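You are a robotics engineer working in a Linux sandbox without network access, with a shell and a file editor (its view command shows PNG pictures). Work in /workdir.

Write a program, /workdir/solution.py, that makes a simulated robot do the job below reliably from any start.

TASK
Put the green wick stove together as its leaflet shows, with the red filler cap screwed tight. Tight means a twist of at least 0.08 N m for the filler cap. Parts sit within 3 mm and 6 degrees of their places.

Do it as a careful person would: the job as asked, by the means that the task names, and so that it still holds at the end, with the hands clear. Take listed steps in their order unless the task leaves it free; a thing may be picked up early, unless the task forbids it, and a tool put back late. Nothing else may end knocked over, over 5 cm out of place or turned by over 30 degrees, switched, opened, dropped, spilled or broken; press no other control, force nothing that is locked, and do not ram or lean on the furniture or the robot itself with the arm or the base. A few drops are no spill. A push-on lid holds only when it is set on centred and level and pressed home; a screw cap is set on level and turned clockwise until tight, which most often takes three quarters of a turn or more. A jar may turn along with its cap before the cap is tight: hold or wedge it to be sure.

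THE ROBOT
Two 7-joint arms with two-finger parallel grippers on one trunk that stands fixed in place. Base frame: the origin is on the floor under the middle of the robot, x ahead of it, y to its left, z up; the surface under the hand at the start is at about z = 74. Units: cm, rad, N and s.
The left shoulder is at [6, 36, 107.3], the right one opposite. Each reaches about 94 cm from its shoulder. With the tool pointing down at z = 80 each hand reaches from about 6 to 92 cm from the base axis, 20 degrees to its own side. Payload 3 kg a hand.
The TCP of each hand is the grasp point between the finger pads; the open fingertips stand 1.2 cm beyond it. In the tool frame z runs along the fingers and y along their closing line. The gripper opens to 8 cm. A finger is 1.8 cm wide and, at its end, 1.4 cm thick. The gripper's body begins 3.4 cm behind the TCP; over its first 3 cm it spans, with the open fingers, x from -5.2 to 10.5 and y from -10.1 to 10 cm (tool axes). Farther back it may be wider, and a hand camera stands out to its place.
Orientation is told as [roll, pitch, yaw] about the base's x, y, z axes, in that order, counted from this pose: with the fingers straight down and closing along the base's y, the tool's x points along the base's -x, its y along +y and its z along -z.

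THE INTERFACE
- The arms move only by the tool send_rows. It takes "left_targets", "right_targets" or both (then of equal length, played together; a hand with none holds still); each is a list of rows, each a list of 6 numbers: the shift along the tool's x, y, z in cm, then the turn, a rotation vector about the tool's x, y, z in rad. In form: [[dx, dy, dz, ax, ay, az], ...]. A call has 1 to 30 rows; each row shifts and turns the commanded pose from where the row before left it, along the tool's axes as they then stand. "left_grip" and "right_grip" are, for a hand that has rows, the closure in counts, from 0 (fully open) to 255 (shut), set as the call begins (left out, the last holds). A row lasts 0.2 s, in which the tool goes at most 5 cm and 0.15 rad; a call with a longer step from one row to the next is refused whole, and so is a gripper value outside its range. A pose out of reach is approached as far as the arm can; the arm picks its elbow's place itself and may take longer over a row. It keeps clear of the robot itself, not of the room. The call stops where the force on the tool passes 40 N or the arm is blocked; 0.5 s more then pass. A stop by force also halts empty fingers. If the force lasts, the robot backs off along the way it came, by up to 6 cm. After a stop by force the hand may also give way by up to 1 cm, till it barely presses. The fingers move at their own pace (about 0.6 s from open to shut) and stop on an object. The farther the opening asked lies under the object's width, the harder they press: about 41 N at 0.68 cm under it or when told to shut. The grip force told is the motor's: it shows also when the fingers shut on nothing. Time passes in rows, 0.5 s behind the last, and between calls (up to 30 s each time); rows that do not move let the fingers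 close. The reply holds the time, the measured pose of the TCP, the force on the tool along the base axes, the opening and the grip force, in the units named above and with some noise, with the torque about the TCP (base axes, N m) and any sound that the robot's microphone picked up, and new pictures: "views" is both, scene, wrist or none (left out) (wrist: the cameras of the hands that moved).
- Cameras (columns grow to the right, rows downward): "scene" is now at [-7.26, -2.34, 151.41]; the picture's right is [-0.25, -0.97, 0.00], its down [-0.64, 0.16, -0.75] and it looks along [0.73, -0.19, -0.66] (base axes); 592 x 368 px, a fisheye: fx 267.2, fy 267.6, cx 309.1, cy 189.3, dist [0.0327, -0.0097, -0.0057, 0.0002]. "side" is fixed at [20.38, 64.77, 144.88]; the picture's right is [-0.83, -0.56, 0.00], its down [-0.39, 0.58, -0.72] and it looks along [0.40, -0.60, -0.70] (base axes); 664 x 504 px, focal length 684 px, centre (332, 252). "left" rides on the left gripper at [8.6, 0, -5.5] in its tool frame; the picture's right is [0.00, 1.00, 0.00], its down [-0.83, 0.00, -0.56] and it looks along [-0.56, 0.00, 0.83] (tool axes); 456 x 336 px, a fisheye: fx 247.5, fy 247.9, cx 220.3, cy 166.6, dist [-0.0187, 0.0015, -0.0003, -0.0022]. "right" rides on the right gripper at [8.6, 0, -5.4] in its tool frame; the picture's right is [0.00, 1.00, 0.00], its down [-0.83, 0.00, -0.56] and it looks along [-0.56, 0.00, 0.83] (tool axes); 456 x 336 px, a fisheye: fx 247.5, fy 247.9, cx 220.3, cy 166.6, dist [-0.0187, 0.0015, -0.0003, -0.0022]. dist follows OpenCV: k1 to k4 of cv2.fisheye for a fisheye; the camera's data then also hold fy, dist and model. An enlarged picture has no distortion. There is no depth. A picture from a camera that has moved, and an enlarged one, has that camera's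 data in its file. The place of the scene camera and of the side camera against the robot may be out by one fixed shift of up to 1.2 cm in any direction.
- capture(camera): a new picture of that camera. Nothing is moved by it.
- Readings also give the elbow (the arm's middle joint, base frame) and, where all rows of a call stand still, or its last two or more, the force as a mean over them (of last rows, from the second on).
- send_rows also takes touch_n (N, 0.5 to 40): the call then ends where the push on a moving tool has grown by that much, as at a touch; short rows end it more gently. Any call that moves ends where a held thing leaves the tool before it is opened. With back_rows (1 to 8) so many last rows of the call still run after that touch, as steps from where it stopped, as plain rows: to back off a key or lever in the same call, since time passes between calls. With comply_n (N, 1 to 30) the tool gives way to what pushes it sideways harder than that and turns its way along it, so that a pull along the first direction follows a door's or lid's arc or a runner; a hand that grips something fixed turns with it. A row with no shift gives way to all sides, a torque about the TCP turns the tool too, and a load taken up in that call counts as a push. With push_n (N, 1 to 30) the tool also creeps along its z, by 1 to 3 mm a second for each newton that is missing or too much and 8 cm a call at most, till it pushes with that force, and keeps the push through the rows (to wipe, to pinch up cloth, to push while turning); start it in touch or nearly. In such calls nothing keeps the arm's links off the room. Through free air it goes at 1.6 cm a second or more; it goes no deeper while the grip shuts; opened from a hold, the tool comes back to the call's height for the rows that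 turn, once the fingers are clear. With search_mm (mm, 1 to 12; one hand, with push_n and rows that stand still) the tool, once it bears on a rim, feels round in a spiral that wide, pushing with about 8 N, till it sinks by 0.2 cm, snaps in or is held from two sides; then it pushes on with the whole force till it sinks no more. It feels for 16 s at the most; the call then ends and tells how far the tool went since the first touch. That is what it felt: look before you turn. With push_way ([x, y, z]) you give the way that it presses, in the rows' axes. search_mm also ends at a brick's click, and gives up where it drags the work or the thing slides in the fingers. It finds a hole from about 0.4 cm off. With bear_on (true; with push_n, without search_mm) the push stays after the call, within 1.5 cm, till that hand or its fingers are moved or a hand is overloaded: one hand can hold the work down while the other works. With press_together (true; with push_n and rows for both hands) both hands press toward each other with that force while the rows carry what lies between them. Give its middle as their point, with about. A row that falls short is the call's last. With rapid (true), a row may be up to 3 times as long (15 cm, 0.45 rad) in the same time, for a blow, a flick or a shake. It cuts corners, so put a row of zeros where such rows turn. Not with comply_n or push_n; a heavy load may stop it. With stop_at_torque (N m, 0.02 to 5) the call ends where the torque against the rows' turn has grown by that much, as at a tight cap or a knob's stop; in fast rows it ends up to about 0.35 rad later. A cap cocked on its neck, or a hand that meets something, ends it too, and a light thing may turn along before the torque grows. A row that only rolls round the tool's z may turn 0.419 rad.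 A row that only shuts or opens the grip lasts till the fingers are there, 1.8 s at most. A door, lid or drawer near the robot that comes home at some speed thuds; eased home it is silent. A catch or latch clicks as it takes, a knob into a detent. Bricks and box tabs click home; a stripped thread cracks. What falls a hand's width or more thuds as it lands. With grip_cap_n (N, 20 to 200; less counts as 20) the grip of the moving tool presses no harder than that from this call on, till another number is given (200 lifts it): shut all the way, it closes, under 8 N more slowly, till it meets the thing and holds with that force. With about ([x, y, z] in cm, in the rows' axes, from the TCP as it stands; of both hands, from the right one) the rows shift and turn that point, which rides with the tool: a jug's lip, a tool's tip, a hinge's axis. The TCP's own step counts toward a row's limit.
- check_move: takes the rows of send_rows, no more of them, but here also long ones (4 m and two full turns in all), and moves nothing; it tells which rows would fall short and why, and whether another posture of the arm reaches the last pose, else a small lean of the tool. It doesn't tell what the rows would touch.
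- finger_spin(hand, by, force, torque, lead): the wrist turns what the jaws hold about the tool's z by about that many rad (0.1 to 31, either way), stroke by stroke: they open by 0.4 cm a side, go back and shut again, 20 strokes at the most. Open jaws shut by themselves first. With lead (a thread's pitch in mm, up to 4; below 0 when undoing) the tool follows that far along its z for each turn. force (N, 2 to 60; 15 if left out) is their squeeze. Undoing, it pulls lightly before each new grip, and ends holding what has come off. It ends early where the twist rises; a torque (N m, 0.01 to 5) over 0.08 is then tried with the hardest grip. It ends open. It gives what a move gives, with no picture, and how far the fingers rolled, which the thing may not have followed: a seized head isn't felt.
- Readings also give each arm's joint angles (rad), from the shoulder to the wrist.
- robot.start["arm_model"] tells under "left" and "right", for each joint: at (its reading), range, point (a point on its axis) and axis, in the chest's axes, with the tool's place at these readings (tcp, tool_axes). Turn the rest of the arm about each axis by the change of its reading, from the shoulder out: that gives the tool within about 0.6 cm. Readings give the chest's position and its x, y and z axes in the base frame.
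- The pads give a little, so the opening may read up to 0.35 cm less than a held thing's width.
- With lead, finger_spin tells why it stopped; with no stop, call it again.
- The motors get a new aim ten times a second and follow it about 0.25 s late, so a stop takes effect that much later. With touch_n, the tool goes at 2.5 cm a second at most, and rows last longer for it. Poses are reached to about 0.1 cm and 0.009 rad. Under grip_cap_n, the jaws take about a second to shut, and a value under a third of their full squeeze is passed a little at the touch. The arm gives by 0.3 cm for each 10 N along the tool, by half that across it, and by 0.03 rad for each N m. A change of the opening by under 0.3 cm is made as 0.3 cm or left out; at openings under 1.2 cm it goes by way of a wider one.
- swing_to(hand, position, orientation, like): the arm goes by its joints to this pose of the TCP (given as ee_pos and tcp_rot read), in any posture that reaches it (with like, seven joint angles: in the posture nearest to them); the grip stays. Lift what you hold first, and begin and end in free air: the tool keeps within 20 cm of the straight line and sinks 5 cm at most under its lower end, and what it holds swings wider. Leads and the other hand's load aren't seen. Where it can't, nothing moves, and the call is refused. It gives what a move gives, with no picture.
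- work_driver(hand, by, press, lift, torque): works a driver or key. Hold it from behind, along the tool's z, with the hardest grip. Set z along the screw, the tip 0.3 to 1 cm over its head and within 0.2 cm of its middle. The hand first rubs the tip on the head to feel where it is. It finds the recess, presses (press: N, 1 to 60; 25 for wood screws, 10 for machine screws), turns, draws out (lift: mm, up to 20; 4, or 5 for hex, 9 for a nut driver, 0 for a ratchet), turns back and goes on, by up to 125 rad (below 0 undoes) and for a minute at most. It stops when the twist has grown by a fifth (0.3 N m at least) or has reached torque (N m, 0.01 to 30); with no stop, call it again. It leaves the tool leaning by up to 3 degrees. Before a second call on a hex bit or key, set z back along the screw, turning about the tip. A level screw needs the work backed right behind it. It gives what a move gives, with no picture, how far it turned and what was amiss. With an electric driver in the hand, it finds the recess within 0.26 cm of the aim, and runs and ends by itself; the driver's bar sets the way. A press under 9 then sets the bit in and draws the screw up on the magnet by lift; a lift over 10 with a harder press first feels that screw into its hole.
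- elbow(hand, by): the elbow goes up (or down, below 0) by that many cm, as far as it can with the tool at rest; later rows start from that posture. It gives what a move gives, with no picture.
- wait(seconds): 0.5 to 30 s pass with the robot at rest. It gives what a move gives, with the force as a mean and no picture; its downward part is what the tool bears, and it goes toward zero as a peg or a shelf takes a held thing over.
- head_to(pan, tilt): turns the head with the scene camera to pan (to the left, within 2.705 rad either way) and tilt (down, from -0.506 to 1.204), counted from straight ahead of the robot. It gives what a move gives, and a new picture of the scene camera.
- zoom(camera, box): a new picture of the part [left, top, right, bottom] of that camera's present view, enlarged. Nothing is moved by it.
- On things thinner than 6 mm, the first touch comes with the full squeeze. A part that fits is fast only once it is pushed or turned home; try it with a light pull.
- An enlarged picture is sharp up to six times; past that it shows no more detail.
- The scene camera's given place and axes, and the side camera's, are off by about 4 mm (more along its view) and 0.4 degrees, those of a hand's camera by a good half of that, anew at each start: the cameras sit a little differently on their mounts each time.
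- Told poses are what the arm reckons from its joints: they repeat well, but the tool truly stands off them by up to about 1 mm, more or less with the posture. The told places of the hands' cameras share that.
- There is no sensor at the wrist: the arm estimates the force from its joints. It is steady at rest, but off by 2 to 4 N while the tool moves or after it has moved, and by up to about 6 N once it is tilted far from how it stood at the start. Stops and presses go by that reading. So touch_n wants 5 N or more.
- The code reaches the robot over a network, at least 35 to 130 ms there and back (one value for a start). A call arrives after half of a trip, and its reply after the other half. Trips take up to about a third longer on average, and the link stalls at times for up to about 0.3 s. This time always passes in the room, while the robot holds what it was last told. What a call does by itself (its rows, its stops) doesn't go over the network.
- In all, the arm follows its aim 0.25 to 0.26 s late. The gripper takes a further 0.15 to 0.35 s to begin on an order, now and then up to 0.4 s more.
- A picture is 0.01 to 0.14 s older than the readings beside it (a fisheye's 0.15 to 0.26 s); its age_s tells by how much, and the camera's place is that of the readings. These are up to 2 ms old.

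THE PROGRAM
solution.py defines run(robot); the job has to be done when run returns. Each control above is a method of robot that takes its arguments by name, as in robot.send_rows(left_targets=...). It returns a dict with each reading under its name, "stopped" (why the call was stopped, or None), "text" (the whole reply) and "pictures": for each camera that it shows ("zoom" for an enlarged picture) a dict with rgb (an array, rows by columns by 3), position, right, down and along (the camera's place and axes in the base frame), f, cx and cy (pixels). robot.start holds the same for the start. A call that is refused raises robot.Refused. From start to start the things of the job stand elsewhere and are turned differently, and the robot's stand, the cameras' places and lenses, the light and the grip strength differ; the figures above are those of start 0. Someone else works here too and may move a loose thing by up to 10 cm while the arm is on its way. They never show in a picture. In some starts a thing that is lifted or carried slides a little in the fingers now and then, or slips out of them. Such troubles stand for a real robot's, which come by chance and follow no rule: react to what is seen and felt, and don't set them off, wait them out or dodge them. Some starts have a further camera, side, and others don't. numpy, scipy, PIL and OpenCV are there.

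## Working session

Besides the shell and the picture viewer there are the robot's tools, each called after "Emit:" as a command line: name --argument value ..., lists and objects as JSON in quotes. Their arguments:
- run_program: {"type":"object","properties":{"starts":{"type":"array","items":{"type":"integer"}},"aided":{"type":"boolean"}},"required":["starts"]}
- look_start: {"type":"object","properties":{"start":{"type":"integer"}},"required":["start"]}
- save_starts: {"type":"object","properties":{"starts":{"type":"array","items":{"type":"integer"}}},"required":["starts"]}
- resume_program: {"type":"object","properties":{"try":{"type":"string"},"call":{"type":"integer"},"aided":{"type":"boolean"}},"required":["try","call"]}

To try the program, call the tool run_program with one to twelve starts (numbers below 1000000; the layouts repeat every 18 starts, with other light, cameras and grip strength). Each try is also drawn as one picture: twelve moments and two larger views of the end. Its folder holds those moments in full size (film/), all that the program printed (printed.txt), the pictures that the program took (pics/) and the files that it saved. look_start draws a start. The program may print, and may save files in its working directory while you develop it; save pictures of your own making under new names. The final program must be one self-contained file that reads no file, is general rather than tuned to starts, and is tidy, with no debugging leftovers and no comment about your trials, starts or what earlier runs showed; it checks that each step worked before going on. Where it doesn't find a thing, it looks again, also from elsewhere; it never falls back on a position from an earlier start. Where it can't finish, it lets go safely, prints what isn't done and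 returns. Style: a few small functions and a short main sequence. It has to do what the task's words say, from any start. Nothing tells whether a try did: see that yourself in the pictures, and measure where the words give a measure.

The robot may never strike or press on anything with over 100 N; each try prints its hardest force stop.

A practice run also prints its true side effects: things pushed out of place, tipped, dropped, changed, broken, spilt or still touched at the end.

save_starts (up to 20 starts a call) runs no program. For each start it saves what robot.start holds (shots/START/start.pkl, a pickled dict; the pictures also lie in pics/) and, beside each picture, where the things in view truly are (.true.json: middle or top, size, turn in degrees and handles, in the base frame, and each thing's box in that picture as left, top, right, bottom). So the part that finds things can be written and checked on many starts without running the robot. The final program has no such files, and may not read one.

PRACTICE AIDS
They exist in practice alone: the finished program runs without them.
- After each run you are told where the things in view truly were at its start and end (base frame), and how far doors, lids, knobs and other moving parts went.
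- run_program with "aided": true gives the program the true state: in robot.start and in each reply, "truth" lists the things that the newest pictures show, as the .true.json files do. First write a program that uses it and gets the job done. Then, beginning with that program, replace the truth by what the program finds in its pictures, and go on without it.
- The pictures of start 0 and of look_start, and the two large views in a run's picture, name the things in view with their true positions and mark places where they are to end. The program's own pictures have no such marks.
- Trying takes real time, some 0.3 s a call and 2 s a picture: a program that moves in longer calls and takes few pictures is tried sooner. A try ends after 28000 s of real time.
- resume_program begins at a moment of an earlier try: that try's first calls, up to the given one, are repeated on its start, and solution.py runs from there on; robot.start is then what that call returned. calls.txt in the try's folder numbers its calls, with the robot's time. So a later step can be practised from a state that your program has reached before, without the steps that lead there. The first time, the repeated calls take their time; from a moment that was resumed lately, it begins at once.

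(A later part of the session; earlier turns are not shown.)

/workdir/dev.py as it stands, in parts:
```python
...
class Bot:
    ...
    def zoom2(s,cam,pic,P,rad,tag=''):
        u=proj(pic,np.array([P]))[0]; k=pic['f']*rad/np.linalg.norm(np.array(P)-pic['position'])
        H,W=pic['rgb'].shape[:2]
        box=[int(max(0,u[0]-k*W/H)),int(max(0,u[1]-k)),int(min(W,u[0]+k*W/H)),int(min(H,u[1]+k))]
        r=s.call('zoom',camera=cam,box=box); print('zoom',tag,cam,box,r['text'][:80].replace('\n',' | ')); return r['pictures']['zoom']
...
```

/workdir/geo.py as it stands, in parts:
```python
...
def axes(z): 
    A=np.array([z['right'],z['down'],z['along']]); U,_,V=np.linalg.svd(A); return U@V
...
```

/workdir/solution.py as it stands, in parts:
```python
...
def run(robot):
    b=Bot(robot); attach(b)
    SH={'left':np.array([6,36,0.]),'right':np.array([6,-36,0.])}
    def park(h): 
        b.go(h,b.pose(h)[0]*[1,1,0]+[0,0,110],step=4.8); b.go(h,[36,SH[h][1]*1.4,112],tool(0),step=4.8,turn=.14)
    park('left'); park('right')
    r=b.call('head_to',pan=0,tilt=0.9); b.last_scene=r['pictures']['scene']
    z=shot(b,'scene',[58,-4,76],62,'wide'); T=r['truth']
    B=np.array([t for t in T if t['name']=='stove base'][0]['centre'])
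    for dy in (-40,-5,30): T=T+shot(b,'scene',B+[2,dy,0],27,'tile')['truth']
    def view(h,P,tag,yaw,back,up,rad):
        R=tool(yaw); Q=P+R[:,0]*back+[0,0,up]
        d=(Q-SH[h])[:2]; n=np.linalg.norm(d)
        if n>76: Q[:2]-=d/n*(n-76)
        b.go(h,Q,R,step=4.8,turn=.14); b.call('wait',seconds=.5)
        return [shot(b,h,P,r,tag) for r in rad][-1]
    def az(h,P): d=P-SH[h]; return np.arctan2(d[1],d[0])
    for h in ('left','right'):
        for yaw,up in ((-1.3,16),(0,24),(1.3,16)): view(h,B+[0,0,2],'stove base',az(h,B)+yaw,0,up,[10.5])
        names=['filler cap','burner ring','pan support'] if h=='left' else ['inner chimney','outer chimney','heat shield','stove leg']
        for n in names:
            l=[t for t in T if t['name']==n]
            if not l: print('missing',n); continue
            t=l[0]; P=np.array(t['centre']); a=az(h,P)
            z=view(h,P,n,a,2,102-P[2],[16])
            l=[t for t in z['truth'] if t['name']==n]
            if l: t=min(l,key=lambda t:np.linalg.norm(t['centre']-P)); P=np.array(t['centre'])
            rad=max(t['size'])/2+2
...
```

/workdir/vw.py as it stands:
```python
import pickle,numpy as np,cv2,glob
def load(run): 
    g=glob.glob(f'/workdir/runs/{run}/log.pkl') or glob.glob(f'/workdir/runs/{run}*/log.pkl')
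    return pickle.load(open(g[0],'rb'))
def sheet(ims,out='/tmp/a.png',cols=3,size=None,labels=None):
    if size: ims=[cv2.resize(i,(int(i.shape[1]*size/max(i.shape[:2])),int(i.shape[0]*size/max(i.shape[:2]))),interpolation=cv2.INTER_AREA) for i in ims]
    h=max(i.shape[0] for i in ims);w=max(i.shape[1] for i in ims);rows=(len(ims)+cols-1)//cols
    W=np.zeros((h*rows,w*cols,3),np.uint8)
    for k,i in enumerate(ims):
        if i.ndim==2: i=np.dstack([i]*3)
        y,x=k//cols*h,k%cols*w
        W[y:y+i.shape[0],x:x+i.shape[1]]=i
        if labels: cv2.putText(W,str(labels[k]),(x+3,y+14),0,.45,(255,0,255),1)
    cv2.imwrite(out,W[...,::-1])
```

View /tmp/a.png

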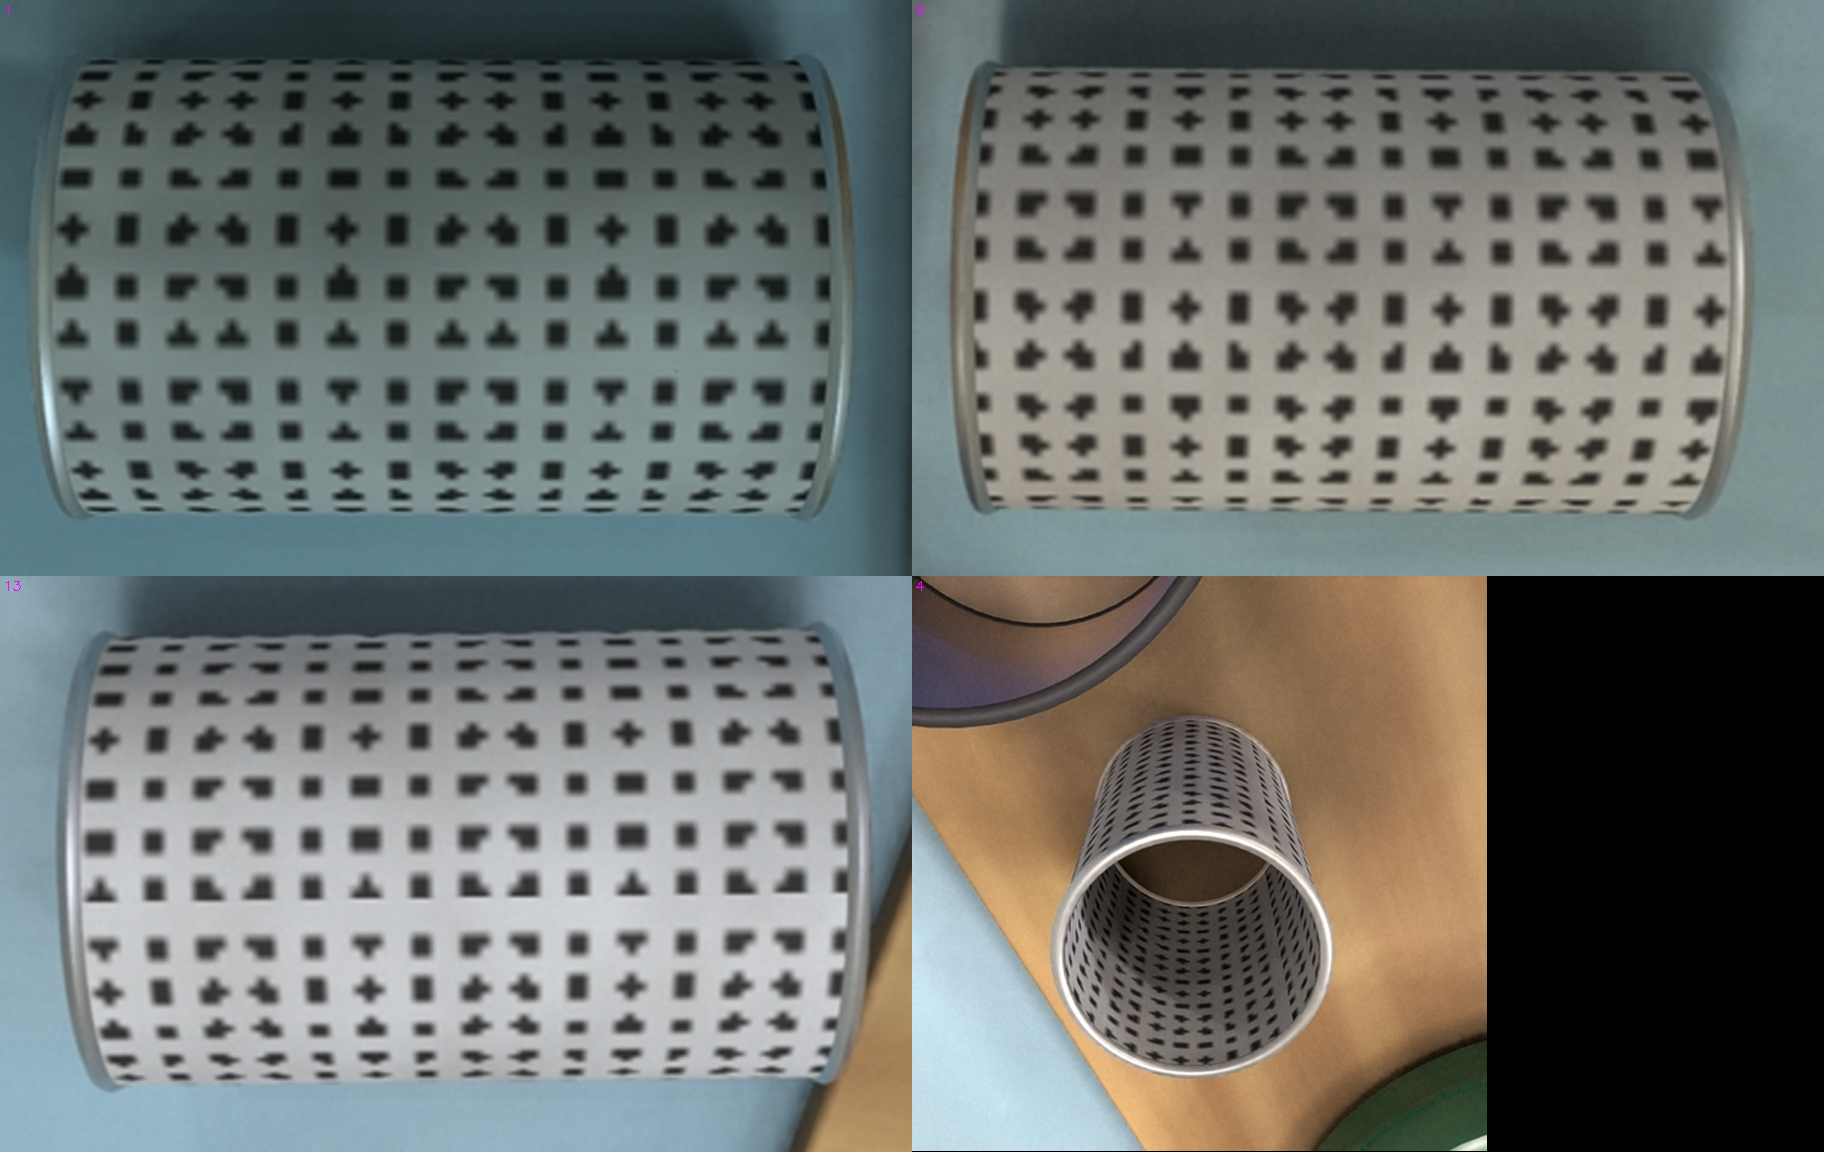

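```bash
mkdir -p /workdir/src && cd /workdir && cat > src/a_geometry.py <<'EOF'
"""Assembles the wick stove in the order of its leaflet.

Every part is known by its shape. Its pose is found by fitting that shape to
the edges in enlarged pictures: on the table, in the hand and on the stove.
Poses are 4 x 4 frames, lengths are in cm, and a part's origin is the middle
of its foot, with z toward its top.
"""
import itertools

import cv2
import numpy as np
from numpy.linalg import inv, norm
from scipy.spatial.transform import Rotation

TABLE = 74.0
BOARD_TOP = TABLE + 0.9
UP = np.array([0.0, 0.0, 1.0])
THIRDS = np.radians([0, 120, 240])
FOCUS = np.random.default_rng(0)


class Trouble(Exception):
    """A step did not go as planned."""


# ---------------------------------------------------------------- frames

def frame(at=(0, 0, 0), turn=(0, 0, 0)):
    """The frame (or frames) at a place, turned by a rotation vector."""
    at, turn = np.broadcast_arrays(np.asarray(at, float), np.asarray(turn, float))
    pose = np.zeros(at.shape[:-1] + (4, 4))
    pose[..., :3, :3] = Rotation.from_rotvec(np.array(turn).reshape(-1, 3)).as_matrix().reshape(at.shape + (3,))
    pose[..., :3, 3] = at
    pose[..., 3, 3] = 1
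    return pose


def spin(angle):
    return frame(turn=np.multiply.outer(angle, UP))


def pitch(angle):
    return frame(turn=np.multiply.outer(angle, [0, 1, 0]))


def lift(height):
    return frame(np.multiply.outer(height, UP))


def apply(pose, points):
    return points @ pose[..., :3, :3].swapaxes(-1, -2) + pose[..., None, :3, 3]


def nudge(pose, change, pivot):
    """Shifts a pose and turns it about one of its own points, along the base axes."""
    middle = pose[..., :3, :3] @ pivot + pose[..., :3, 3]
    return frame(middle + change[..., :3], change[..., 3:6]) @ frame(-middle) @ pose


def turn_of(pose):
    return Rotation.from_matrix(pose[..., :3, :3]).as_rotvec()


def tilt_of(pose):
    return np.arccos(np.clip(pose[..., 2, 2], -1, 1))


def unit(vectors):
    return vectors / (norm(vectors, axis=-1, keepdims=True) + 1e-9)


def around(angles, radius=1.0):
    return radius * np.stack([np.cos(angles), np.sin(angles), 0 * angles], -1)


def spaced(start, end, step):
    """Evenly spaced points between two, ends included."""
    return np.linspace(start, end, int(np.ceil(norm(np.subtract(end, start)) / step)) + 1)


# ---------------------------------------------------------------- shapes

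class Shape:
    """A body as the wires that show as edges, the solids that hide them, and a cloud of its surface."""

    def __init__(self, colour, step=0.25):
        self.colour, self.step = colour, step
        self.wires = np.zeros((0, 7))
        self.cloud = np.zeros((0, 3))
        self.cones, self.blocks = [], []

    @property
    def middle(self):
        return UP * self.cloud[:, 2].max() / 2

    @property
    def radius(self):
        return norm(self.cloud - self.middle, axis=1).max()

    def wire(self, points, tangents, thickness=0.0):
        """An edge; one with a thickness shows as its two flanks."""
        tangents = np.broadcast_to(unit(tangents), points.shape)
        for side in {thickness, -thickness}:
            self.wires = np.r_[self.wires, np.c_[points, tangents, np.full(len(points), side)]]
        return self

    def circle(self, radius, z, thickness=0.0, at=(0, 0, 0)):
        angles = np.linspace(0, 2 * np.pi, int(np.clip(6.3 * radius / self.step, 16, 90)), endpoint=False)
        return self.wire(around(angles, radius) + at + z * UP, around(angles + np.pi / 2), thickness)

    def flanks(self, radius, low, high, at=(0, 0, 0)):
        return self.wire(spaced(low * UP, high * UP, self.step) + at, UP, radius)

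    def turned(self, *profile, at=(0, 0, 0)):
        """A surface of revolution through points (radius, z)."""
        for start, end in zip(profile, profile[1:]):
            self.cones.append((*at[:2], *start, *end))
            for radius, z in spaced(start, end, 2 * self.step):
                angles = np.linspace(0, 2 * np.pi, int(3.2 * radius / self.step) + 1, endpoint=False)
                self.cloud = np.r_[self.cloud, around(angles, radius) + at + z * UP]
        return self

    def block(self, low, high, pose=np.eye(4)):
        self.blocks.append((inv(pose), np.array(low, float), np.array(high, float)))
        sides = [spaced(a, b, 2 * self.step) for a, b in zip(low, high)]
        grid = np.stack(np.meshgrid(*sides), -1).reshape(-1, 3)
        outer = (grid == low) | (grid == high)
        self.cloud = np.r_[self.cloud, apply(pose, grid[outer.any(1)])]
        on_edge = outer.sum(1) == 2
        return self.wire(apply(pose, grid[on_edge]), ~outer[on_edge] @ pose[:3, :3].T)

    def outline(self, eye, stride=1):
        """Points and directions of the edges as seen from an eye in the shape's own frame."""
        points, tangents, thickness = np.split(self.wires[::stride], [3, 6], axis=1)
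        sight = eye - points
        sight = sight - (sight * tangents).sum(-1, keepdims=True) * tangents
        sine = np.clip(thickness / (norm(sight, axis=-1, keepdims=True) + 1e-9), -0.99, 0.99)
        sight = unit(sight)
        return points + thickness * (np.sqrt(1 - sine ** 2) * np.cross(tangents, sight) + sine * sight), tangents

    def hides(self, points, eye):
        """Which points lie behind the shape for an eye, all in the shape's own frame."""
        ray = unit(eye - points) + 1e-6
        start = points + 0.12 * ray
        hidden = np.zeros(start.shape[:-1], bool)
        slope = ray[..., 0] / ray[..., 2], ray[..., 1] / ray[..., 2]
        for x, y, r0, z0, r1, z1 in self.cones:
            u, v = (start[..., i] - c + (z0 - start[..., 2]) * slope[i] for i, c in enumerate((x, y)))
            du, dv, dr = (z1 - z0) * slope[0], (z1 - z0) * slope[1], r1 - r0
            a, b = du * du + dv * dv - dr * dr + 1e-12, u * du + v * dv - (r0 - 0.01) * dr
            square = b * b - a * (u * u + v * v - (r0 - 0.01) ** 2)
            for sign in (1, -1):
                along = (sign * np.sqrt(np.abs(square)) - b) / a
                ahead = (z0 + along * (z1 - z0) - start[..., 2]) * ray[..., 2] > 0
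                hidden |= (square > 0) & (along > 0) & (along < 1) & ahead
        for into, low, high in self.blocks:
            origin, way = apply(into, start), ray @ into[:3, :3].T
            a, b = (low + 0.01 - origin) / way, (high - 0.01 - origin) / way
            hidden |= np.maximum(np.minimum(a, b).max(-1), 0) < np.maximum(a, b).min(-1)
        return hidden


SOCKETS = around(THIRDS, 8.0)
NECK = np.array([-7.4, 0, 0])


def base_shape():
    shape = Shape("green", 0.3).turned((9.5, 0), (9.5, 4.5), (9.0, 5), (2, 5), (2, 6.9), (3.4, 6.9), (3.4, 7.2),
                                       (1.1, 7.2), (1.1, 8.4), (0.8, 8.8), (0, 8.8))
    shape.circle(9.0, 4.5, 0.5).circle(3.4, 7.2).circle(0.8, 8.8)
    for at in SOCKETS:
        shape.turned((1.05, 5), (1.05, 7.2), (0.8, 7.2), (0.62, 7), at=at)
        shape.circle(1.05, 7.2, at=at).circle(0.62, 7, at=at).flanks(1.05, 5.6, 7, at=at)
    return shape.turned((0.95, 5), (0.95, 6.2), (0, 6.2), at=NECK).circle(0.95, 6.2, at=NECK).circle(0.73, 6.2, at=NECK)


def support_shape():
    shape = Shape("dark").turned((5.2, 0), (5.2, 0.6), (7.4, 0.6), (7.4, 0))
    for z in (0, 0.6):
        shape.circle(5.2, z).circle(7.4, z)
    for at, angle in zip(SOCKETS, THIRDS):
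        shape.turned((0.45, 0), (0.45, 0.6), (1.2, 0.6), (1.2, 0), at=at)
        shape.circle(1.2, 0, at=at).circle(1.2, 0.6, at=at).circle(0.45, 0.6, at=at)
        shape.block((3.5, -0.3, 0.6), (7.2, 0.3, 2.4), spin(angle + np.pi))
    return shape


def tube_shape(colour, radius, height, rim):
    shape = Shape(colour).turned((radius, 0), (radius, height)).flanks(radius, 0.4, height - 0.4)
    return shape.circle(radius, rim, rim).circle(radius, height - rim, rim)


BASE = base_shape()
CAP = (Shape("red", 0.12).turned((1.44, 0), (1.44, 1.7), (0, 1.7))
       .circle(1.44, 0).circle(1.42, 1.68).flanks(1.44, 0.1, 1.6))
RING = (Shape("brass").turned((5.47, 0), (5.47, 1.06), (5.28, 1.06), (5.1, 0.4), (2.48, 0.4), (2.48, 1.1), (1.57, 1.1),
                              (1.57, 2.16), (1.39, 2.4), (1.16, 2.4), (1.16, 0))
        .circle(5.36, 1.0, 0.13).circle(2.48, 1.1).circle(1.57, 2.16).circle(1.16, 2.4))
INNER = (Shape("holes").turned((1.9, 0), (1.9, 8.5), (0, 8.5)).flanks(1.9, 0.4, 8.0)
         .circle(1.88, 0.1, 0.1).circle(1.98, 8.34))
OUTER = tube_shape("holes", 2.75, 9.2, 0.12)
SHIELD = tube_shape("blue", 4.8, 10.4, 0.16)
LEG = (Shape("steel", 0.2).turned((0.6, 0), (0.6, 14), (0.35, 14), (0.35, 14.7), (0.11, 15.2))
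       .flanks(0.6, 0.2, 13.8).circle(0.6, 0).circle(0.6, 14).circle(0.11, 15.2).flanks(0.35, 14.1, 14.7))
SUPPORT = support_shape()
BOARD = Shape("wood", 0.75).block((-12.25, -43, -0.9), (12.25, 43, 0)).block((-10.4, -40.4, 0), (-5.9, -23, 2.8))
LEAFLET = Shape("paper", 0.75).block((0, -21, 0), (0.1, 21, 28.2), frame((-9.65, 0, 0), (0, 0.35, 0)))
EOF
cat > src/b_vision.py <<'EOF'


# ---------------------------------------------------------------- vision

def ramp(values, low, high):
    return np.clip((values - low) / (high - low), 0, 1)


def blur(image, width):
    return cv2.GaussianBlur(image, (0, 0), width)


class View:
    """An enlarged picture with the pose of its camera."""

    def __init__(self, picture, pose):
        self.pose, self.f = pose, picture["f"]
        self.centre = np.array([picture["cx"], picture["cy"]])
        self.image = np.log(blur(picture["rgb"].astype(np.float32), 0.8) + 12)
        self.size = np.array(self.image.shape[1::-1])
        self.screens = []
        self.maps = {}

    @property
    def eye(self):
        return self.pose[:3, 3]

    def project(self, points):
        local = (points - self.eye) @ self.pose[:3, :3]
        return self.f * local[..., :2] / np.maximum(local[..., 2:], 0.1) + self.centre

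    def scale(self, point):
        """Pixels to a cm at a point."""
        return self.f / max((point - self.eye) @ self.pose[:3, 2], 1.0)

    def covers(self, pixels):
        return ((pixels > 2) & (pixels < self.size - 3)).all(-1)

    def read(self, image, pixels):
        column, row = np.moveaxis(np.clip(np.rint(pixels), 0, self.size - 1).astype(int), -1, 0)
        return image[row, column]

    def colour(self, name, scale):
        """How much each pixel looks like a material."""
        red, green, blue = np.moveaxis(blur(self.image, max(0.05 * scale, 0.5)), -1, 0)
        warm, cool, light = red - green, blue - green, green - np.median(green)
        plain = ramp(np.abs(warm - 0.02) + np.abs(cool + 0.04), 0.32, 0.16)
        if name == "holes":
            patch = cv2.getStructuringElement(cv2.MORPH_ELLIPSE, (int(0.22 * scale) * 2 + 3,) * 2)
            dents = ramp(cv2.morphologyEx(self.image[..., 1], cv2.MORPH_BLACKHAT, patch), 0.08, 0.3)
            return ramp(blur(dents, 0.35 * scale), 0.02, 0.16) * ramp(cool, -0.7, -0.5)
        return {"red": ramp(warm, 0.55, 0.8), "green": ramp(-warm, 0.3, 0.5) * ramp(-cool, 0.05, 0.2),
                "brass": ramp(-cool, 0.65, 0.85), "blue": ramp(cool, 0.25, 0.45), "steel": plain,
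                "dark": plain * ramp(-light, 0.3, 0.55), "paper": plain * ramp(light, -0.1, 0.15),
                "wood": ramp(warm, 0.1, 0.2) * ramp(-cool, 0.2, 0.35)}[name]

    def grain(self, width):
        """The direction of the edges near each pixel, as a vector at twice their normal's angle."""
        across, down = (cv2.Sobel(self.image, -1, *way, scale=0.125) for way in ((1, 0), (0, 1)))
        field = np.dstack([(across ** 2 - down ** 2).sum(-1), 2 * (across * down).sum(-1)])
        field /= (across ** 2 + down ** 2).sum(-1, keepdims=True) + 0.025 ** 2
        return blur(field, width) * (1 + 0.6 * width)

    def map(self, make, *args):
        if (make, args) not in self.maps:
            self.maps[make, args] = make(self, *args)
        return self.maps[make, args]


def edges(shape, pose, view, stride=1, screens=()):
    """The shape's edges in a view: points in its own frame, pixels, normals, and which of them show."""
    eye = apply(inv(pose), view.eye[None])
    points, tangents = shape.outline(eye, stride)
    world = apply(pose, points)
    pixels = view.project(world)
    along = unit(view.project(apply(pose, points + 0.01 * tangents)) - pixels)
    shown = ~shape.hides(points, eye)
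    for other, place in screens:
        shown &= ~other.hides(apply(inv(place), world), apply(inv(place), view.eye[None]))
    return points, pixels, along[..., ::-1] * [1, -1], shown


def filled(shape, poses, views):
    """How much of the shape's area has its colour, for each pose."""
    cloud = apply(poses, shape.cloud[FOCUS.permutation(len(shape.cloud))[:40]])
    total = count = 0
    for view in views:
        pixels = view.project(cloud)
        inside = view.covers(pixels)
        total += (view.read(view.map(View.colour, shape.colour, view.detail), pixels) * inside).sum(-1)
        count += inside.sum(-1)
    return total / np.maximum(count, 30)


def likeness(shape, poses, views, slack):
    """How well edges and colour agree with each pose, to within a slack in cm."""
    total = count = 0
    stride = len(shape.wires) // 150 + 1
    for view in views:
        _, pixels, normals, shown = edges(shape, poses, view, stride)
        grain = view.read(view.map(View.grain, max(round(slack * view.detail), 1)), pixels)
        x, y = normals[..., 0], normals[..., 1]
        inside = shown & view.covers(pixels)
        total += (np.tanh(grain[..., 0] * (x * x - y * y) + grain[..., 1] * 2 * x * y) * inside).sum(-1)
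        count += inside.sum(-1)
    return total / np.maximum(count, 0.7 * shown.sum(-1) + 1)
EOF
cat > off.py <<'EOF'
import sys,glob,time,pickle,numpy as np,cv2
from vw import load,sheet
np.set_printoptions(precision=2,suppress=True,linewidth=200)
for f in sorted(glob.glob('/workdir/src/[ab]_*.py')): exec(compile(open(f).read(),f,'exec'))
STARTS=[1,4,5,6,7,8,9,10,11,13,16,17]
SH={'stove base':BASE,'filler cap':CAP,'burner ring':RING,'inner chimney':INNER,'outer chimney':OUTER,'heat shield':SHIELD,'stove leg':LEG,'pan support':SUPPORT}
def campose(z):
    T=np.eye(4); U,_,V=np.linalg.svd(np.array([z['right'],z['down'],z['along']]).T); T[:3,:3]=U@V; T[:3,3]=z['position']; return T
def mk(z,P=None):
    v=View(z,campose(z)); v.rgb=z['rgb']; v.z=z
    if P is None:
        d=v.pose[:3,:3]@np.r_[(v.size/2-v.centre)/v.f,1]; P=v.eye+d*(77-v.eye[2])/d[2]
    v.detail=v.scale(np.array(P)); return v
def show(v,items,k=1):
    im=cv2.resize(v.rgb,None,fx=k,fy=k,interpolation=cv2.INTER_CUBIC)
    for it in items:
        _,px,_,sh=edges(it[0],it[1],v,1,v.screens)
        for u in px[sh]:
            x,y=np.round((u+.5)*k-.5).astype(int)
            if 0<=x<im.shape[1] and 0<=y<im.shape[0]: im[y:y+1+(k>1),x:x+1+(k>1)]=it[2] if len(it)>2 else (255,0,255)
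    return im
EOF
python -c "
from off import *
ims=[];lab=[]
for n,s in SH.items(): print(n,len(s.wires),len(s.cloud),len(s.cones))
for s in (1,11,8):
    L=load(f'010_start{s}')
    for z in (L[1],L[3],[z for z in L if z['tag']=='stove leg'][0]):
        v=mk(z); c=lambda n:v.colour(n,v.detail)
        ims+=[v.rgb,(255*np.clip(np.dstack([c('red')+c('brass'),c('green')+c('brass'),c('blue')]),0,1)).astype(np.uint8),(255*np.dstack([c('holes'),c('dark'),c('steel')*.6])).astype(np.uint8)]
sheet(ims,cols=6,size=300)
"
```

```text
stove base 452 2848 21
filler cap 177 490 2
burner ring 310 1388 10
inner chimney 207 515 2
outer chimney 346 720 1
heat shield 440 1364 1
stove leg 198 406 4
pan support 720 1612 12
```

View /tmp/a.png

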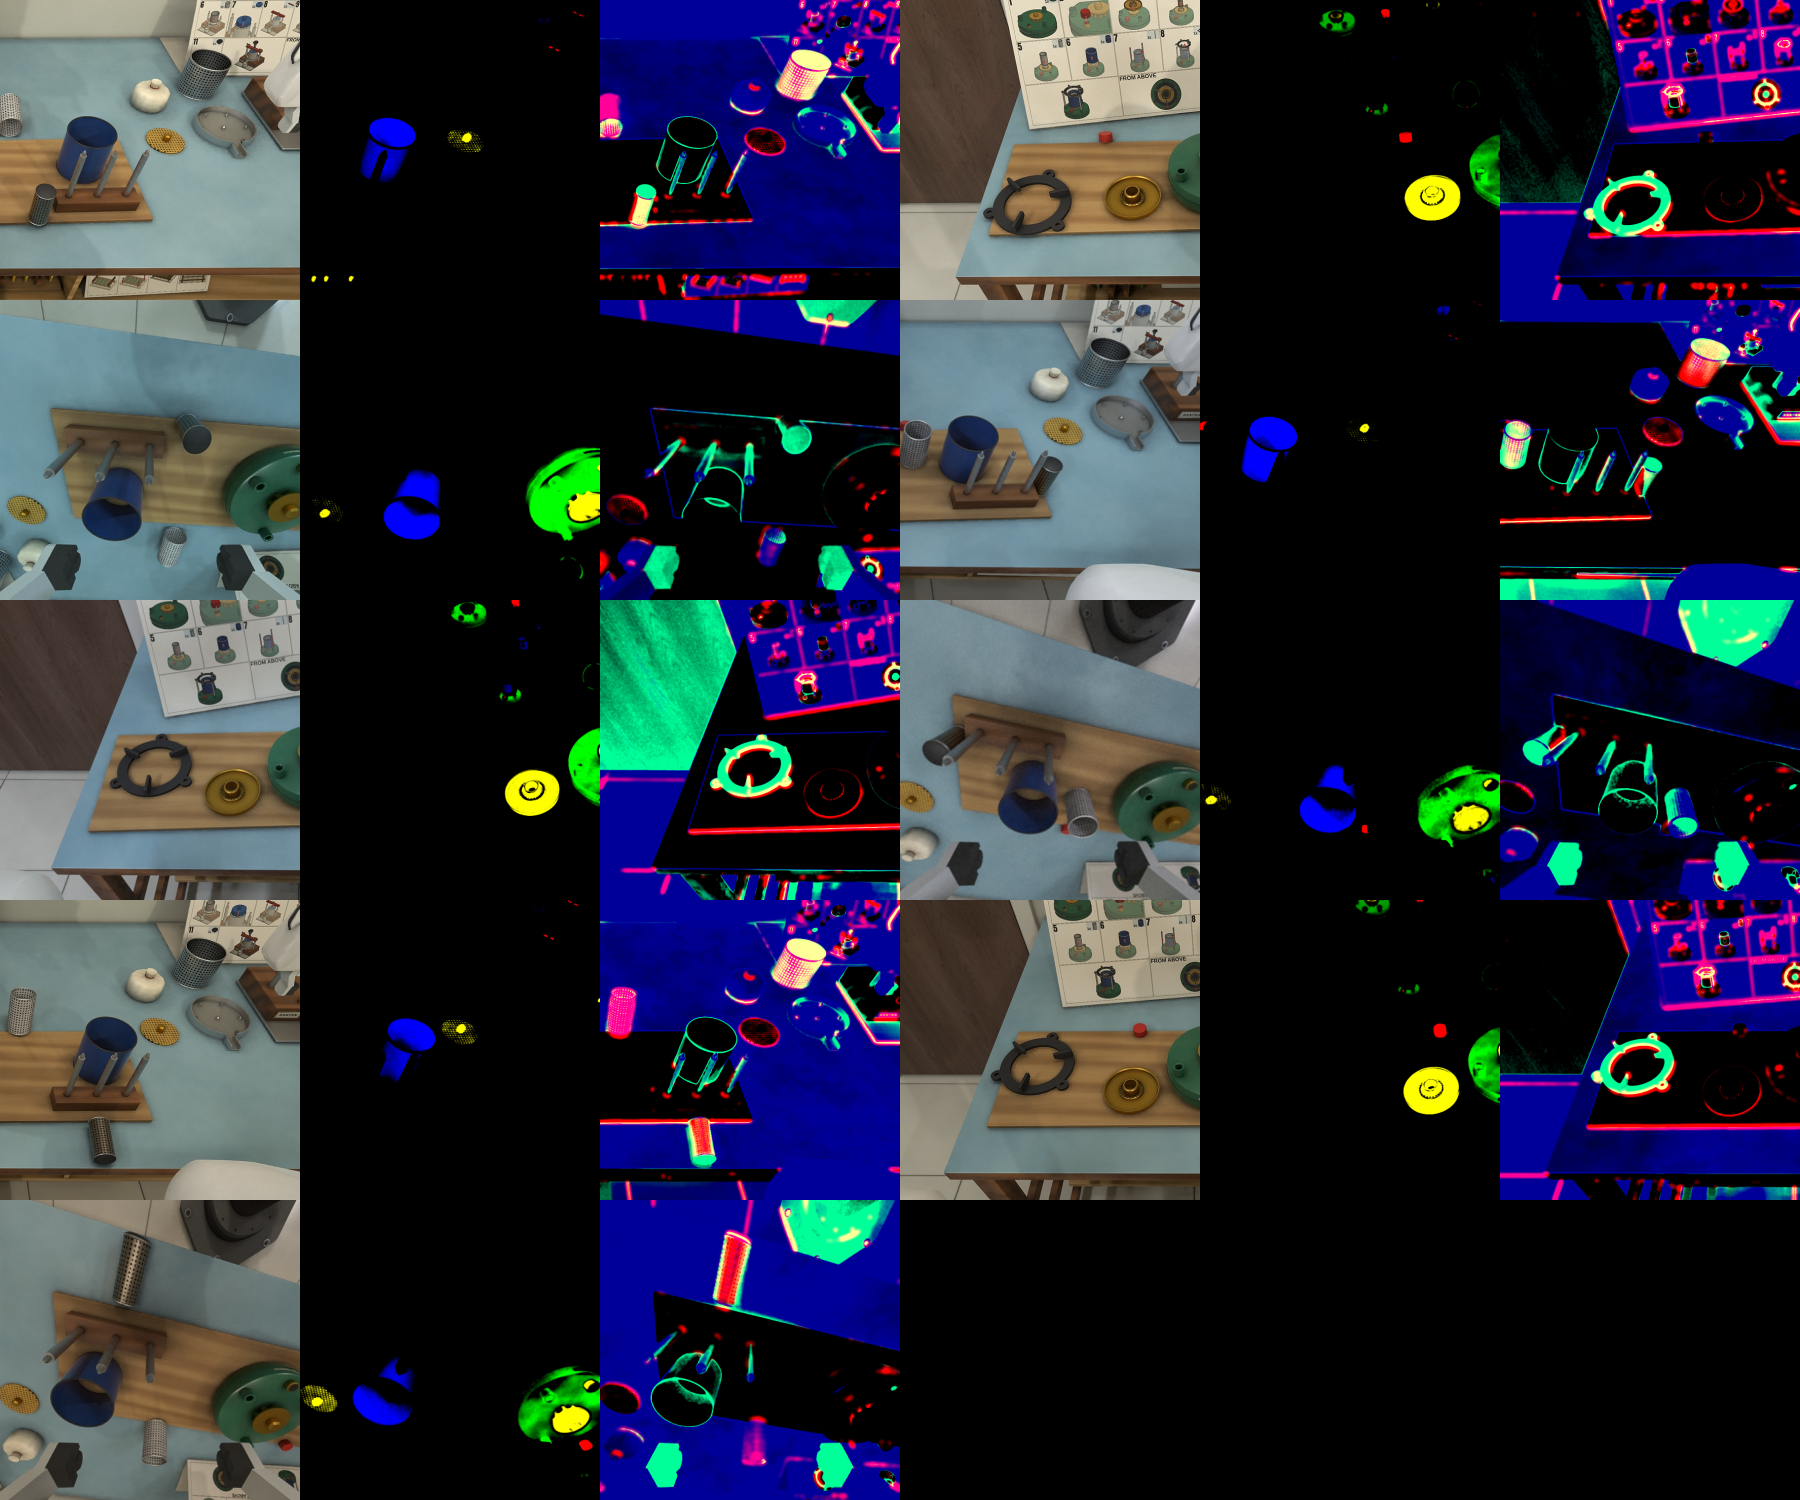

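```bash
cd /workdir && cat >> off.py <<'EOF'
def tpose(t):
    s=SH[t['name']]; c=np.array(t['centre'],float); y=np.radians(t['yaw'])
    if t['name']=='stove base': return frame([c[0],c[1],74.9],UP*(y+np.pi/2))
    if t['name']=='pan support':
        R=spin(y+np.pi/2); w=apply(R,s.cloud); m=(w.max(0)+w.min(0))/2
        return frame(c-R[:3,:3]@np.array([.9,0,1.2]))@R
    if t['tilt']>60: return frame(c)@spin(y+np.pi/2)@pitch(np.pi/2)@frame(-s.middle)
    return frame(c-s.middle)
def alltruth(L):
    T={}
    for z in L:
        for t in z['truth'] or []:
            k=t['name']+(str(round(t['centre'][1])) if t['name']=='stove leg' else '')
            T.setdefault(k,t)
    return T
EOF
python -c "
from off import *
import collections
D=collections.defaultdict(list)
def ch(v,P):
    px=v.project(P); ok=v.covers(px); c=v.read(v.image,px[ok]); return np.c_[c[:,0]-c[:,1],c[:,2]-c[:,1],c[:,1]]
for s in STARTS:
    L=load(f'010_start{s}'); T=alltruth(L); B=tpose(T['stove base']); W={}
    ring=apply(B,around(np.linspace(0,6.28,200),11.5))
    for cam in ('scene','left','right'):
        W[cam]=np.median(np.concatenate([ch(mk(z),ring) for z in L if z['cam']==cam and z['tag'] in ('tile','stove base')]),0)*[1,1,0]
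    print(s,[W[c][:2] for c in W])
    for z in L[1:]:
        v=mk(z); w=W[z['cam']]-[.3,-.45,0]; med=np.median(v.image[...,1]); w[2]=med
        for k,t in T.items():
            if t['name'] in SH and (z['tag'] in('tile',t['name'])):
                c=ch(v,apply(tpose(t),SH[t['name']].cloud))
                if len(c)>100: D[t['name']].append(np.percentile(c-w,[25,50,75],axis=0))
        c=ch(v,apply(B,np.c_[np.repeat([-15,15],100),np.tile(np.linspace(-50,0,100),2),np.full(200,-.9)]))
        if len(c)>40 and z['tag']=='tile': D['table'].append(np.percentile(c-w,[25,50,75],axis=0))
for k,a in D.items():
    a=np.array(a); print(k.ljust(14),'min of q25',a[:,0].min(0),'medians: min',a[:,1].min(0),'mid',np.median(a[:,1],0),'max',a[:,1].max(0),'max of q75',a[:,2].max(0))
"
```

```text
1 [array([ 0.23, -0.39]), array([ 0.24, -0.37]), array([ 0.06, -0.25])]
4 [array([ 0.22, -0.33]), array([ 0.24, -0.31]), array([ 0.22, -0.28])]
5 [array([ 0.25, -0.38]), array([ 0.23, -0.32]), array([ 0.22, -0.31])]
6 [array([ 0.27, -0.41]), array([ 0.22, -0.33]), array([ 0.2 , -0.31])]
7 [array([ 0.24, -0.35]), array([ 0.2 , -0.31]), array([ 0.19, -0.3 ])]
8 [array([ 0.24, -0.4 ]), array([ 0.22, -0.36]), array([ 0.23, -0.35])]
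9 [array([ 0.2 , -0.35]), array([ 0.21, -0.32]), array([ 0.19, -0.3 ])]
10 [array([ 0.2 , -0.33]), array([ 0.19, -0.29]), array([ 0.14, -0.26])]
11 [array([ 0.17, -0.28]), array([ 0.16, -0.26]), array([ 0.18, -0.27])]
13 [array([ 0.17, -0.29]), array([ 0.18, -0.25]), array([ 0.16, -0.24])]
16 [array([ 0.24, -0.33]), array([ 0.23, -0.3 ]), array([ 0.16, -0.25])]
17 [array([ 0.21, -0.38]), array([ 0.19, -0.33]), array([ 0.2 , -0.33])]
inner chimney  min of q25 [-0.05 -0.58 -1.07] medians: min [ 0.06 -0.49 -0.94] mid [ 0.15 -0.27 -0.68] max [ 0.32 -0.14  0.24] max of q75 [ 0.36 -0.1   0.26]
outer chimney  min of q25 [ 0.05 -0.33 -0.92] medians: min [ 0.08 -0.24 -0.56] mid [ 0.13 -0.19 -0.19] max [ 0.17 -0.13 -0.01] max of q75 [ 0.24 -0.11  0.14]
heat shield    min of q25 [-0.21 -0.23 -1.23] medians: min [-0.13 -0.11 -1.  ] mid [ 0.02  0.02 -0.83] max [ 0.22  0.3  -0.26] max of q75 [0.27 0.35 0.02]
stove leg      min of q25 [-0.1  -0.5  -1.22] medians: min [-0.02 -0.47 -0.88] mid [ 0.28 -0.32 -0.47] max [ 0.46 -0.1  -0.19] max of q75 [0.48 0.29 0.05]
table          min of q25 [-0.1  -0.48 -0.91] medians: min [-0.08 -0.17 -0.38] mid [-0.08 -0.07  0.06] max [ 0.11 -0.06  0.22] max of q75 [ 0.31 -0.05  0.27]
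stove base     min of q25 [-0.44 -0.52 -0.7 ] medians: min [-0.41 -0.43 -0.39] mid [-0.26 -0.41 -0.14] max [-0.1  -0.36 -0.05] max of q75 [ 0.31 -0.34  0.08]
burner ring    min of q25 [ 0.3  -1.16 -0.87] medians: min [ 0.34 -1.09 -0.55] mid [ 0.36 -1.03 -0.2 ] max [ 0.39 -0.95  0.05] max of q75 [ 0.48 -0.49  0.24]
filler cap     min of q25 [ 0.1  -0.49 -1.28] medians: min [ 0.11 -0.46 -0.88] mid [ 1.   -0.28 -0.65] max [ 1.12 -0.15 -0.09] max of q75 [ 1.2  -0.09  0.05]
pan support    min of q25 [ 0.1  -0.43 -1.08] medians: min [ 0.11 -0.2  -0.98] mid [ 0.14 -0.17 -0.77] max [ 0.17 -0.11 -0.66] max of q75 [ 0.3  -0.09 -0.1 ]
```

```bash
cd /workdir && python - <<'EOF'
import re
s=open('src/b_vision.py').read()
s=s.replace('''            patch = cv2.getStructuringElement(cv2.MORPH_ELLIPSE, (int(0.22 * scale) * 2 + 3,) * 2)
            dents = ramp(cv2.morphologyEx(self.image[..., 1], cv2.MORPH_BLACKHAT, patch), 0.08, 0.3)
            return ramp(blur(dents, 0.35 * scale), 0.02, 0.16) * ramp(cool, -0.7, -0.5)
''','''            smooth = blur(self.image[..., 1], 0.08 * scale)
            xx, xy, yy = (cv2.Sobel(smooth, -1, 2 - k, k, scale=(0.08 * scale) ** 2) for k in range(3))
            dots = ramp(np.sqrt(np.abs(xx * yy - xy * xy)), 0.015, 0.06)
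            return ramp(blur(dots, 0.3 * scale), 0.1, 0.5) * ramp(cool, -0.6, -0.4)
''')
s=s.replace('''    def map(self, make, *args):''','''    def nearest_edge(self, pixels, normals, reach):
        """How far along each normal the nearest clear edge lies, in pixels, and how clear it is."""
        offsets = np.arange(-np.ceil(reach) - 2, np.ceil(reach) + 2.1, 0.5)
        probes = (pixels[:, None] + offsets[:, None] * normals[:, None]).astype(np.float32)
        aside = (normals[:, None, ::-1] * [0.75, -0.75]).astype(np.float32)
        one, two = (cv2.remap(self.image, probes + shift, None, cv2.INTER_LINEAR, borderMode=cv2.BORDER_REPLICATE)
                    for shift in (aside, -aside))
        step = norm((one + two)[:, 2:] - (one + two)[:, :-2], axis=-1) / 2
        clear = np.tanh(np.maximum(step - norm(one - two, axis=-1)[:, 1:-1], 0) / 0.04)[:, 1:-1]
        before, here, after, offsets = step[:, :-2], step[:, 1:-1], step[:, 2:], offsets[2:-2]
        merit = (here > before) * (here >= after) * clear * np.exp(-(offsets / reach) ** 2)
        peak = np.arange(len(pixels)), merit.argmax(1)
        vertex = (before - after)[peak] / ((before - 2 * here + after)[peak] - 1e-9) / 4
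        return offsets[peak[1]] + np.clip(vertex, -0.5, 0.5), clear[peak] * (merit[peak] > 0)

    def map(self, make, *args):''')
s+='''

def refine(shape, views, place, doubt, reaches=(0.25, 0.18, 0.12, 0.08, 0.06, 0.05)):
    """Fits the unknowns of place(unknowns, view) to the edges; gives them and the share of edges that agree."""
    doubt = np.array(doubt, float)
    unknowns = np.zeros(len(doubt))
    for reach in reaches:
        slopes, misses, clearness, widths = [], [], [], []
        for view in views:
            poses = place(unknowns + 1e-4 * np.eye(len(doubt) + 1, len(doubt), -1), view)
            points, pixels, normals, shown = edges(shape, poses[0], view, 1, view.screens)
            shown &= view.covers(pixels)
            if shown.any():
                width = max(reach * view.scale(apply(poses[0], points[shown]).mean(0)), 1.5)
                miss, clear = view.nearest_edge(pixels[shown], normals[shown], width)
                moved = view.project(apply(poses[1:], points[shown])) - pixels[shown]
                slopes.append((moved * normals[shown]).sum(-1).T / 1e-4)
                misses.append(miss), clearness.append(clear), widths.append(np.full(len(miss), width))
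        if sum(map(len, misses)) < 20:
            return unknowns, 0.0
        slope, miss, clear, width = map(np.concatenate, (slopes, misses, clearness, widths))
        change = np.zeros(len(doubt))
        for tight in (1.0, 0.5, 0.35):
            weight = 0.3 * clear / (1 + ((miss - slope @ change) / (tight * width)) ** 2)
            change = np.linalg.solve(slope.T * weight @ slope + np.diag(doubt ** -2),
                                     slope.T @ (weight * miss) - unknowns / doubt ** 2)
        unknowns += change
    return unknowns, float(np.mean(clear * np.exp(-((miss - slope @ change) / (0.7 * width)) ** 2)))


def settle(shape, views, pose, doubt):
    """The pose near a given one that fits the edges best, and how well it does."""
    change, agreed = refine(shape, views, lambda unknowns, view: nudge(pose, unknowns, shape.middle), doubt)
    return nudge(pose, change, shape.middle), agreed


def distinct(shape, poses, scores, count):
    """The best poses that are not near copies of one another."""
    marks = apply(poses, np.array([0 * UP, 2 * shape.middle])).reshape(-1, 6)
    scores, chosen = scores.copy(), []
    while len(chosen) < count and scores.max() > -np.inf:
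        chosen.append(scores.argmax())
        scores[norm(marks - marks[chosen[-1]], axis=1) < 2.0] = -np.inf
    return poses[chosen]


def search(shape, views, poses, doubt, count=4):
    """Improves the likeliest of many guesses; gives (merit, pose) for the best few, best first."""
    def merit(poses, slack):
        return likeness(shape, poses, views, slack) + 0.5 * filled(shape, poses, views)

    fill = np.concatenate([filled(shape, batch, views) for batch in np.array_split(poses, len(poses) // 5000 + 1)])
    poses = poses[np.argsort(-fill)[:2000]]
    poses = distinct(shape, poses, merit(poses, 0.4), 3 * count)
    for slack in (0.4, 0.3, 0.2, 0.15, 0.1):
        changes = FOCUS.normal(size=(len(poses), 60, 6)) * np.minimum(doubt, [1, 1, 1, 0.2, 0.2, 0.2]) * slack * 1.3
        changes[:, 0] = 0
        brood = nudge(poses[:, None], changes, shape.middle)
        scores = merit(brood, slack)
        poses = distinct(shape, brood[np.arange(len(poses)), scores.argmax(1)], scores.max(1), max(len(poses) - 2, count))
    fits = [settle(shape, views, pose, doubt) for pose in poses]
    return sorted(((agreed + 0.3 * filled(shape, pose, views), pose) for pose, agreed in fits), key=lambda fit: -fit[0])
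'''
open('src/b_vision.py','w').write(s)
EOF
cat >> off.py <<'EOF'
def rests(shape):
    o=[np.eye(4)]
    if shape is SUPPORT: o=[spin(a) for a in np.radians(np.arange(0,120,12))]
    if shape is BASE: o=[spin(a) for a in np.radians(np.arange(0,360,10))]
    if shape in (INNER,OUTER,SHIELD,CAP): o+=[spin(a)@pitch(np.pi/2) for a in np.radians(np.arange(0,360 if shape in(INNER,CAP) else 180,15))]
    o=np.array(o)@frame(-shape.middle)
    return lift(-apply(o,shape.cloud)[...,2].min(-1))@o
def guesses(shape,lo,hi,board,step=.8):
    g=np.stack(np.meshgrid(spaced(lo[0],hi[0],step),spaced(lo[1],hi[1],step),[TABLE]),-1).reshape(-1,3)
    g[:,2]+=.9*(np.abs(apply(inv(board),g)[:,:2])<[12.25,43]).all(1)
    return (frame(g)[:,None]@rests(shape)).reshape(-1,4,4)
def err(pose,t):
    s=SH[t['name']]; c=apply(pose,s.middle[None])[0]
    if s is SUPPORT: c=apply(pose,np.array([[.9,0,1.2]]))[0]; c=min((apply(pose@spin(a),np.array([[.9,0,1.2]]))[0] for a in THIRDS),key=lambda c:norm(c-t['centre']))
    return c-t['centre'],np.degrees(tilt_of(pose))-t['tilt']
EOF
cat > t1.py <<'EOF'
from off import *
ims=[]
for s in STARTS:
    L=load(f'010_start{s}'); T=alltruth(L); B=tpose(T['stove base']); c=B[:3,3]
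    V=[mk(z) for z in L[1:4]]; out=[]; t0=time.time(); items=[]
    for n in ('filler cap','burner ring','inner chimney','outer chimney','heat shield','pan support','stove leg'):
        sh=SH[n]
        r=search(sh,V,guesses(sh,c-[22,58,0],c+[22,48,0],B),[1,1,.3,.1,.1,.3],6 if sh is LEG else 4)
        cand=[t for t in T.values() if t['name']==n]
        e=[min(norm(err(p,t)[0]) for t in cand) for m,p in r]
        k=3 if sh is LEG else 1
        out.append(n[:3]+' '+' '.join(f'{m:.2f}/{d:.1f}' for (m,p),d in list(zip(r,e))[:k])+(f' ({max([m for (m,p),d in zip(r,e) if d>4]+[0]):.2f})'))
        items+=[(sh,p) for m,p in r[:k]]
    print(s,f'{time.time()-t0:.0f}s',' | '.join(out),flush=True)
    ims.append(show(V[0],items))
sheet(ims,cols=4,size=450)
EOF
python t1.py
```

```text
1 12s fil 1.01/1.7 (0.00) | bur 1.03/0.2 (0.30) | inn 1.06/0.8 (0.98) | out 0.95/0.6 (0.00) | hea 0.91/0.5 (0.42) | pan 0.77/0.2 (0.00) | sto 1.07/2.2 0.79/73.6 0.76/40.9 (0.79)
4 11s fil 1.16/1.4 (0.00) | bur 1.07/1.2 (0.38) | inn 1.08/2.0 (0.88) | out 1.06/1.3 (0.44) | hea 0.88/1.5 (0.00) | pan 0.72/1.3 (0.00) | sto 0.88/33.5 0.85/11.3 0.82/3.7 (0.88)
5 10s fil 0.72/2.8 (0.51) | bur 0.93/2.5 (0.31) | inn 1.04/2.5 (0.85) | out 0.88/2.1 (0.72) | hea 0.70/2.0 (0.63) | pan 0.64/0.5 (0.00) | sto 0.86/6.3 0.71/10.8 0.62/64.0 (0.86)
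6 10s fil 1.16/2.5 (0.00) | bur 1.00/1.0 (0.27) | inn 0.96/19.4 (0.96) | out 0.92/0.8 (0.00) | hea 0.84/0.8 (0.00) | pan 0.78/1.2 (0.00) | sto 0.80/64.3 0.77/63.1 0.63/62.1 (0.80)
7 10s fil 1.16/1.5 (0.50) | bur 1.04/1.0 (0.30) | inn 0.81/36.9 (0.81) | out 1.08/1.2 (0.48) | hea 0.83/1.2 (0.00) | pan 0.70/1.1 (0.00) | sto 0.93/2.3 0.84/74.4 0.83/2.8 (0.84)
8 10s fil 1.16/0.9 (0.00) | bur 0.96/0.5 (0.36) | inn 1.06/0.6 (0.76) | out 0.87/1.0 (0.00) | hea 0.82/0.6 (0.35) | pan 0.76/0.7 (0.00) | sto 0.93/20.6 0.78/69.1 0.77/67.5 (0.93)
9 11s fil 1.08/0.6 (0.00) | bur 0.86/0.3 (0.32) | inn 0.96/0.4 (0.86) | out 0.97/0.6 (0.54) | hea 0.96/1.2 (0.50) | pan 0.77/0.8 (0.00) | sto 0.96/2.0 0.87/18.7 0.83/37.9 (0.87)
10 11s fil 0.73/1.0 (0.00) | bur 0.96/0.5 (0.31) | inn 0.98/0.7 (0.77) | out 0.78/1.3 (0.50) | hea 0.89/0.8 (0.43) | pan 0.80/0.6 (0.00) | sto 0.96/1.8 0.89/2.2 0.86/34.4 (0.86)
11 12s fil 0.54/2.0 (0.32) | bur 0.90/0.5 (0.28) | inn 0.86/27.3 (0.86) | out 1.10/0.4 (0.54) | hea 0.84/0.4 (0.00) | pan 0.75/0.7 (0.00) | sto 1.00/1.2 0.95/1.3 0.88/11.7 (0.88)
13 11s fil 1.11/0.8 (0.00) | bur 0.97/0.9 (0.35) | inn 1.01/0.9 (0.70) | out 0.92/1.2 (0.56) | hea 0.94/0.8 (0.00) | pan 0.75/0.9 (0.00) | sto 0.99/1.8 0.98/2.2 0.80/3.6 (0.79)
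16 10s fil 1.12/0.3 (0.00) | bur 0.93/0.3 (0.27) | inn 0.99/1.5 (0.79) | out 1.12/0.4 (0.43) | hea 0.83/0.3 (0.35) | pan 0.75/0.4 (0.00) | sto 1.05/1.5 0.98/1.5 0.94/1.6 (0.74)
17 11s fil 1.20/2.3 (0.00) | bur 1.02/1.5 (0.35) | inn 1.10/1.9 (0.79) | out 0.92/1.9 (0.80) | hea 0.59/2.0 (0.38) | pan 0.80/1.3 (0.27) | sto 0.98/3.3 0.96/3.5 0.81/35.5 (0.81)
```

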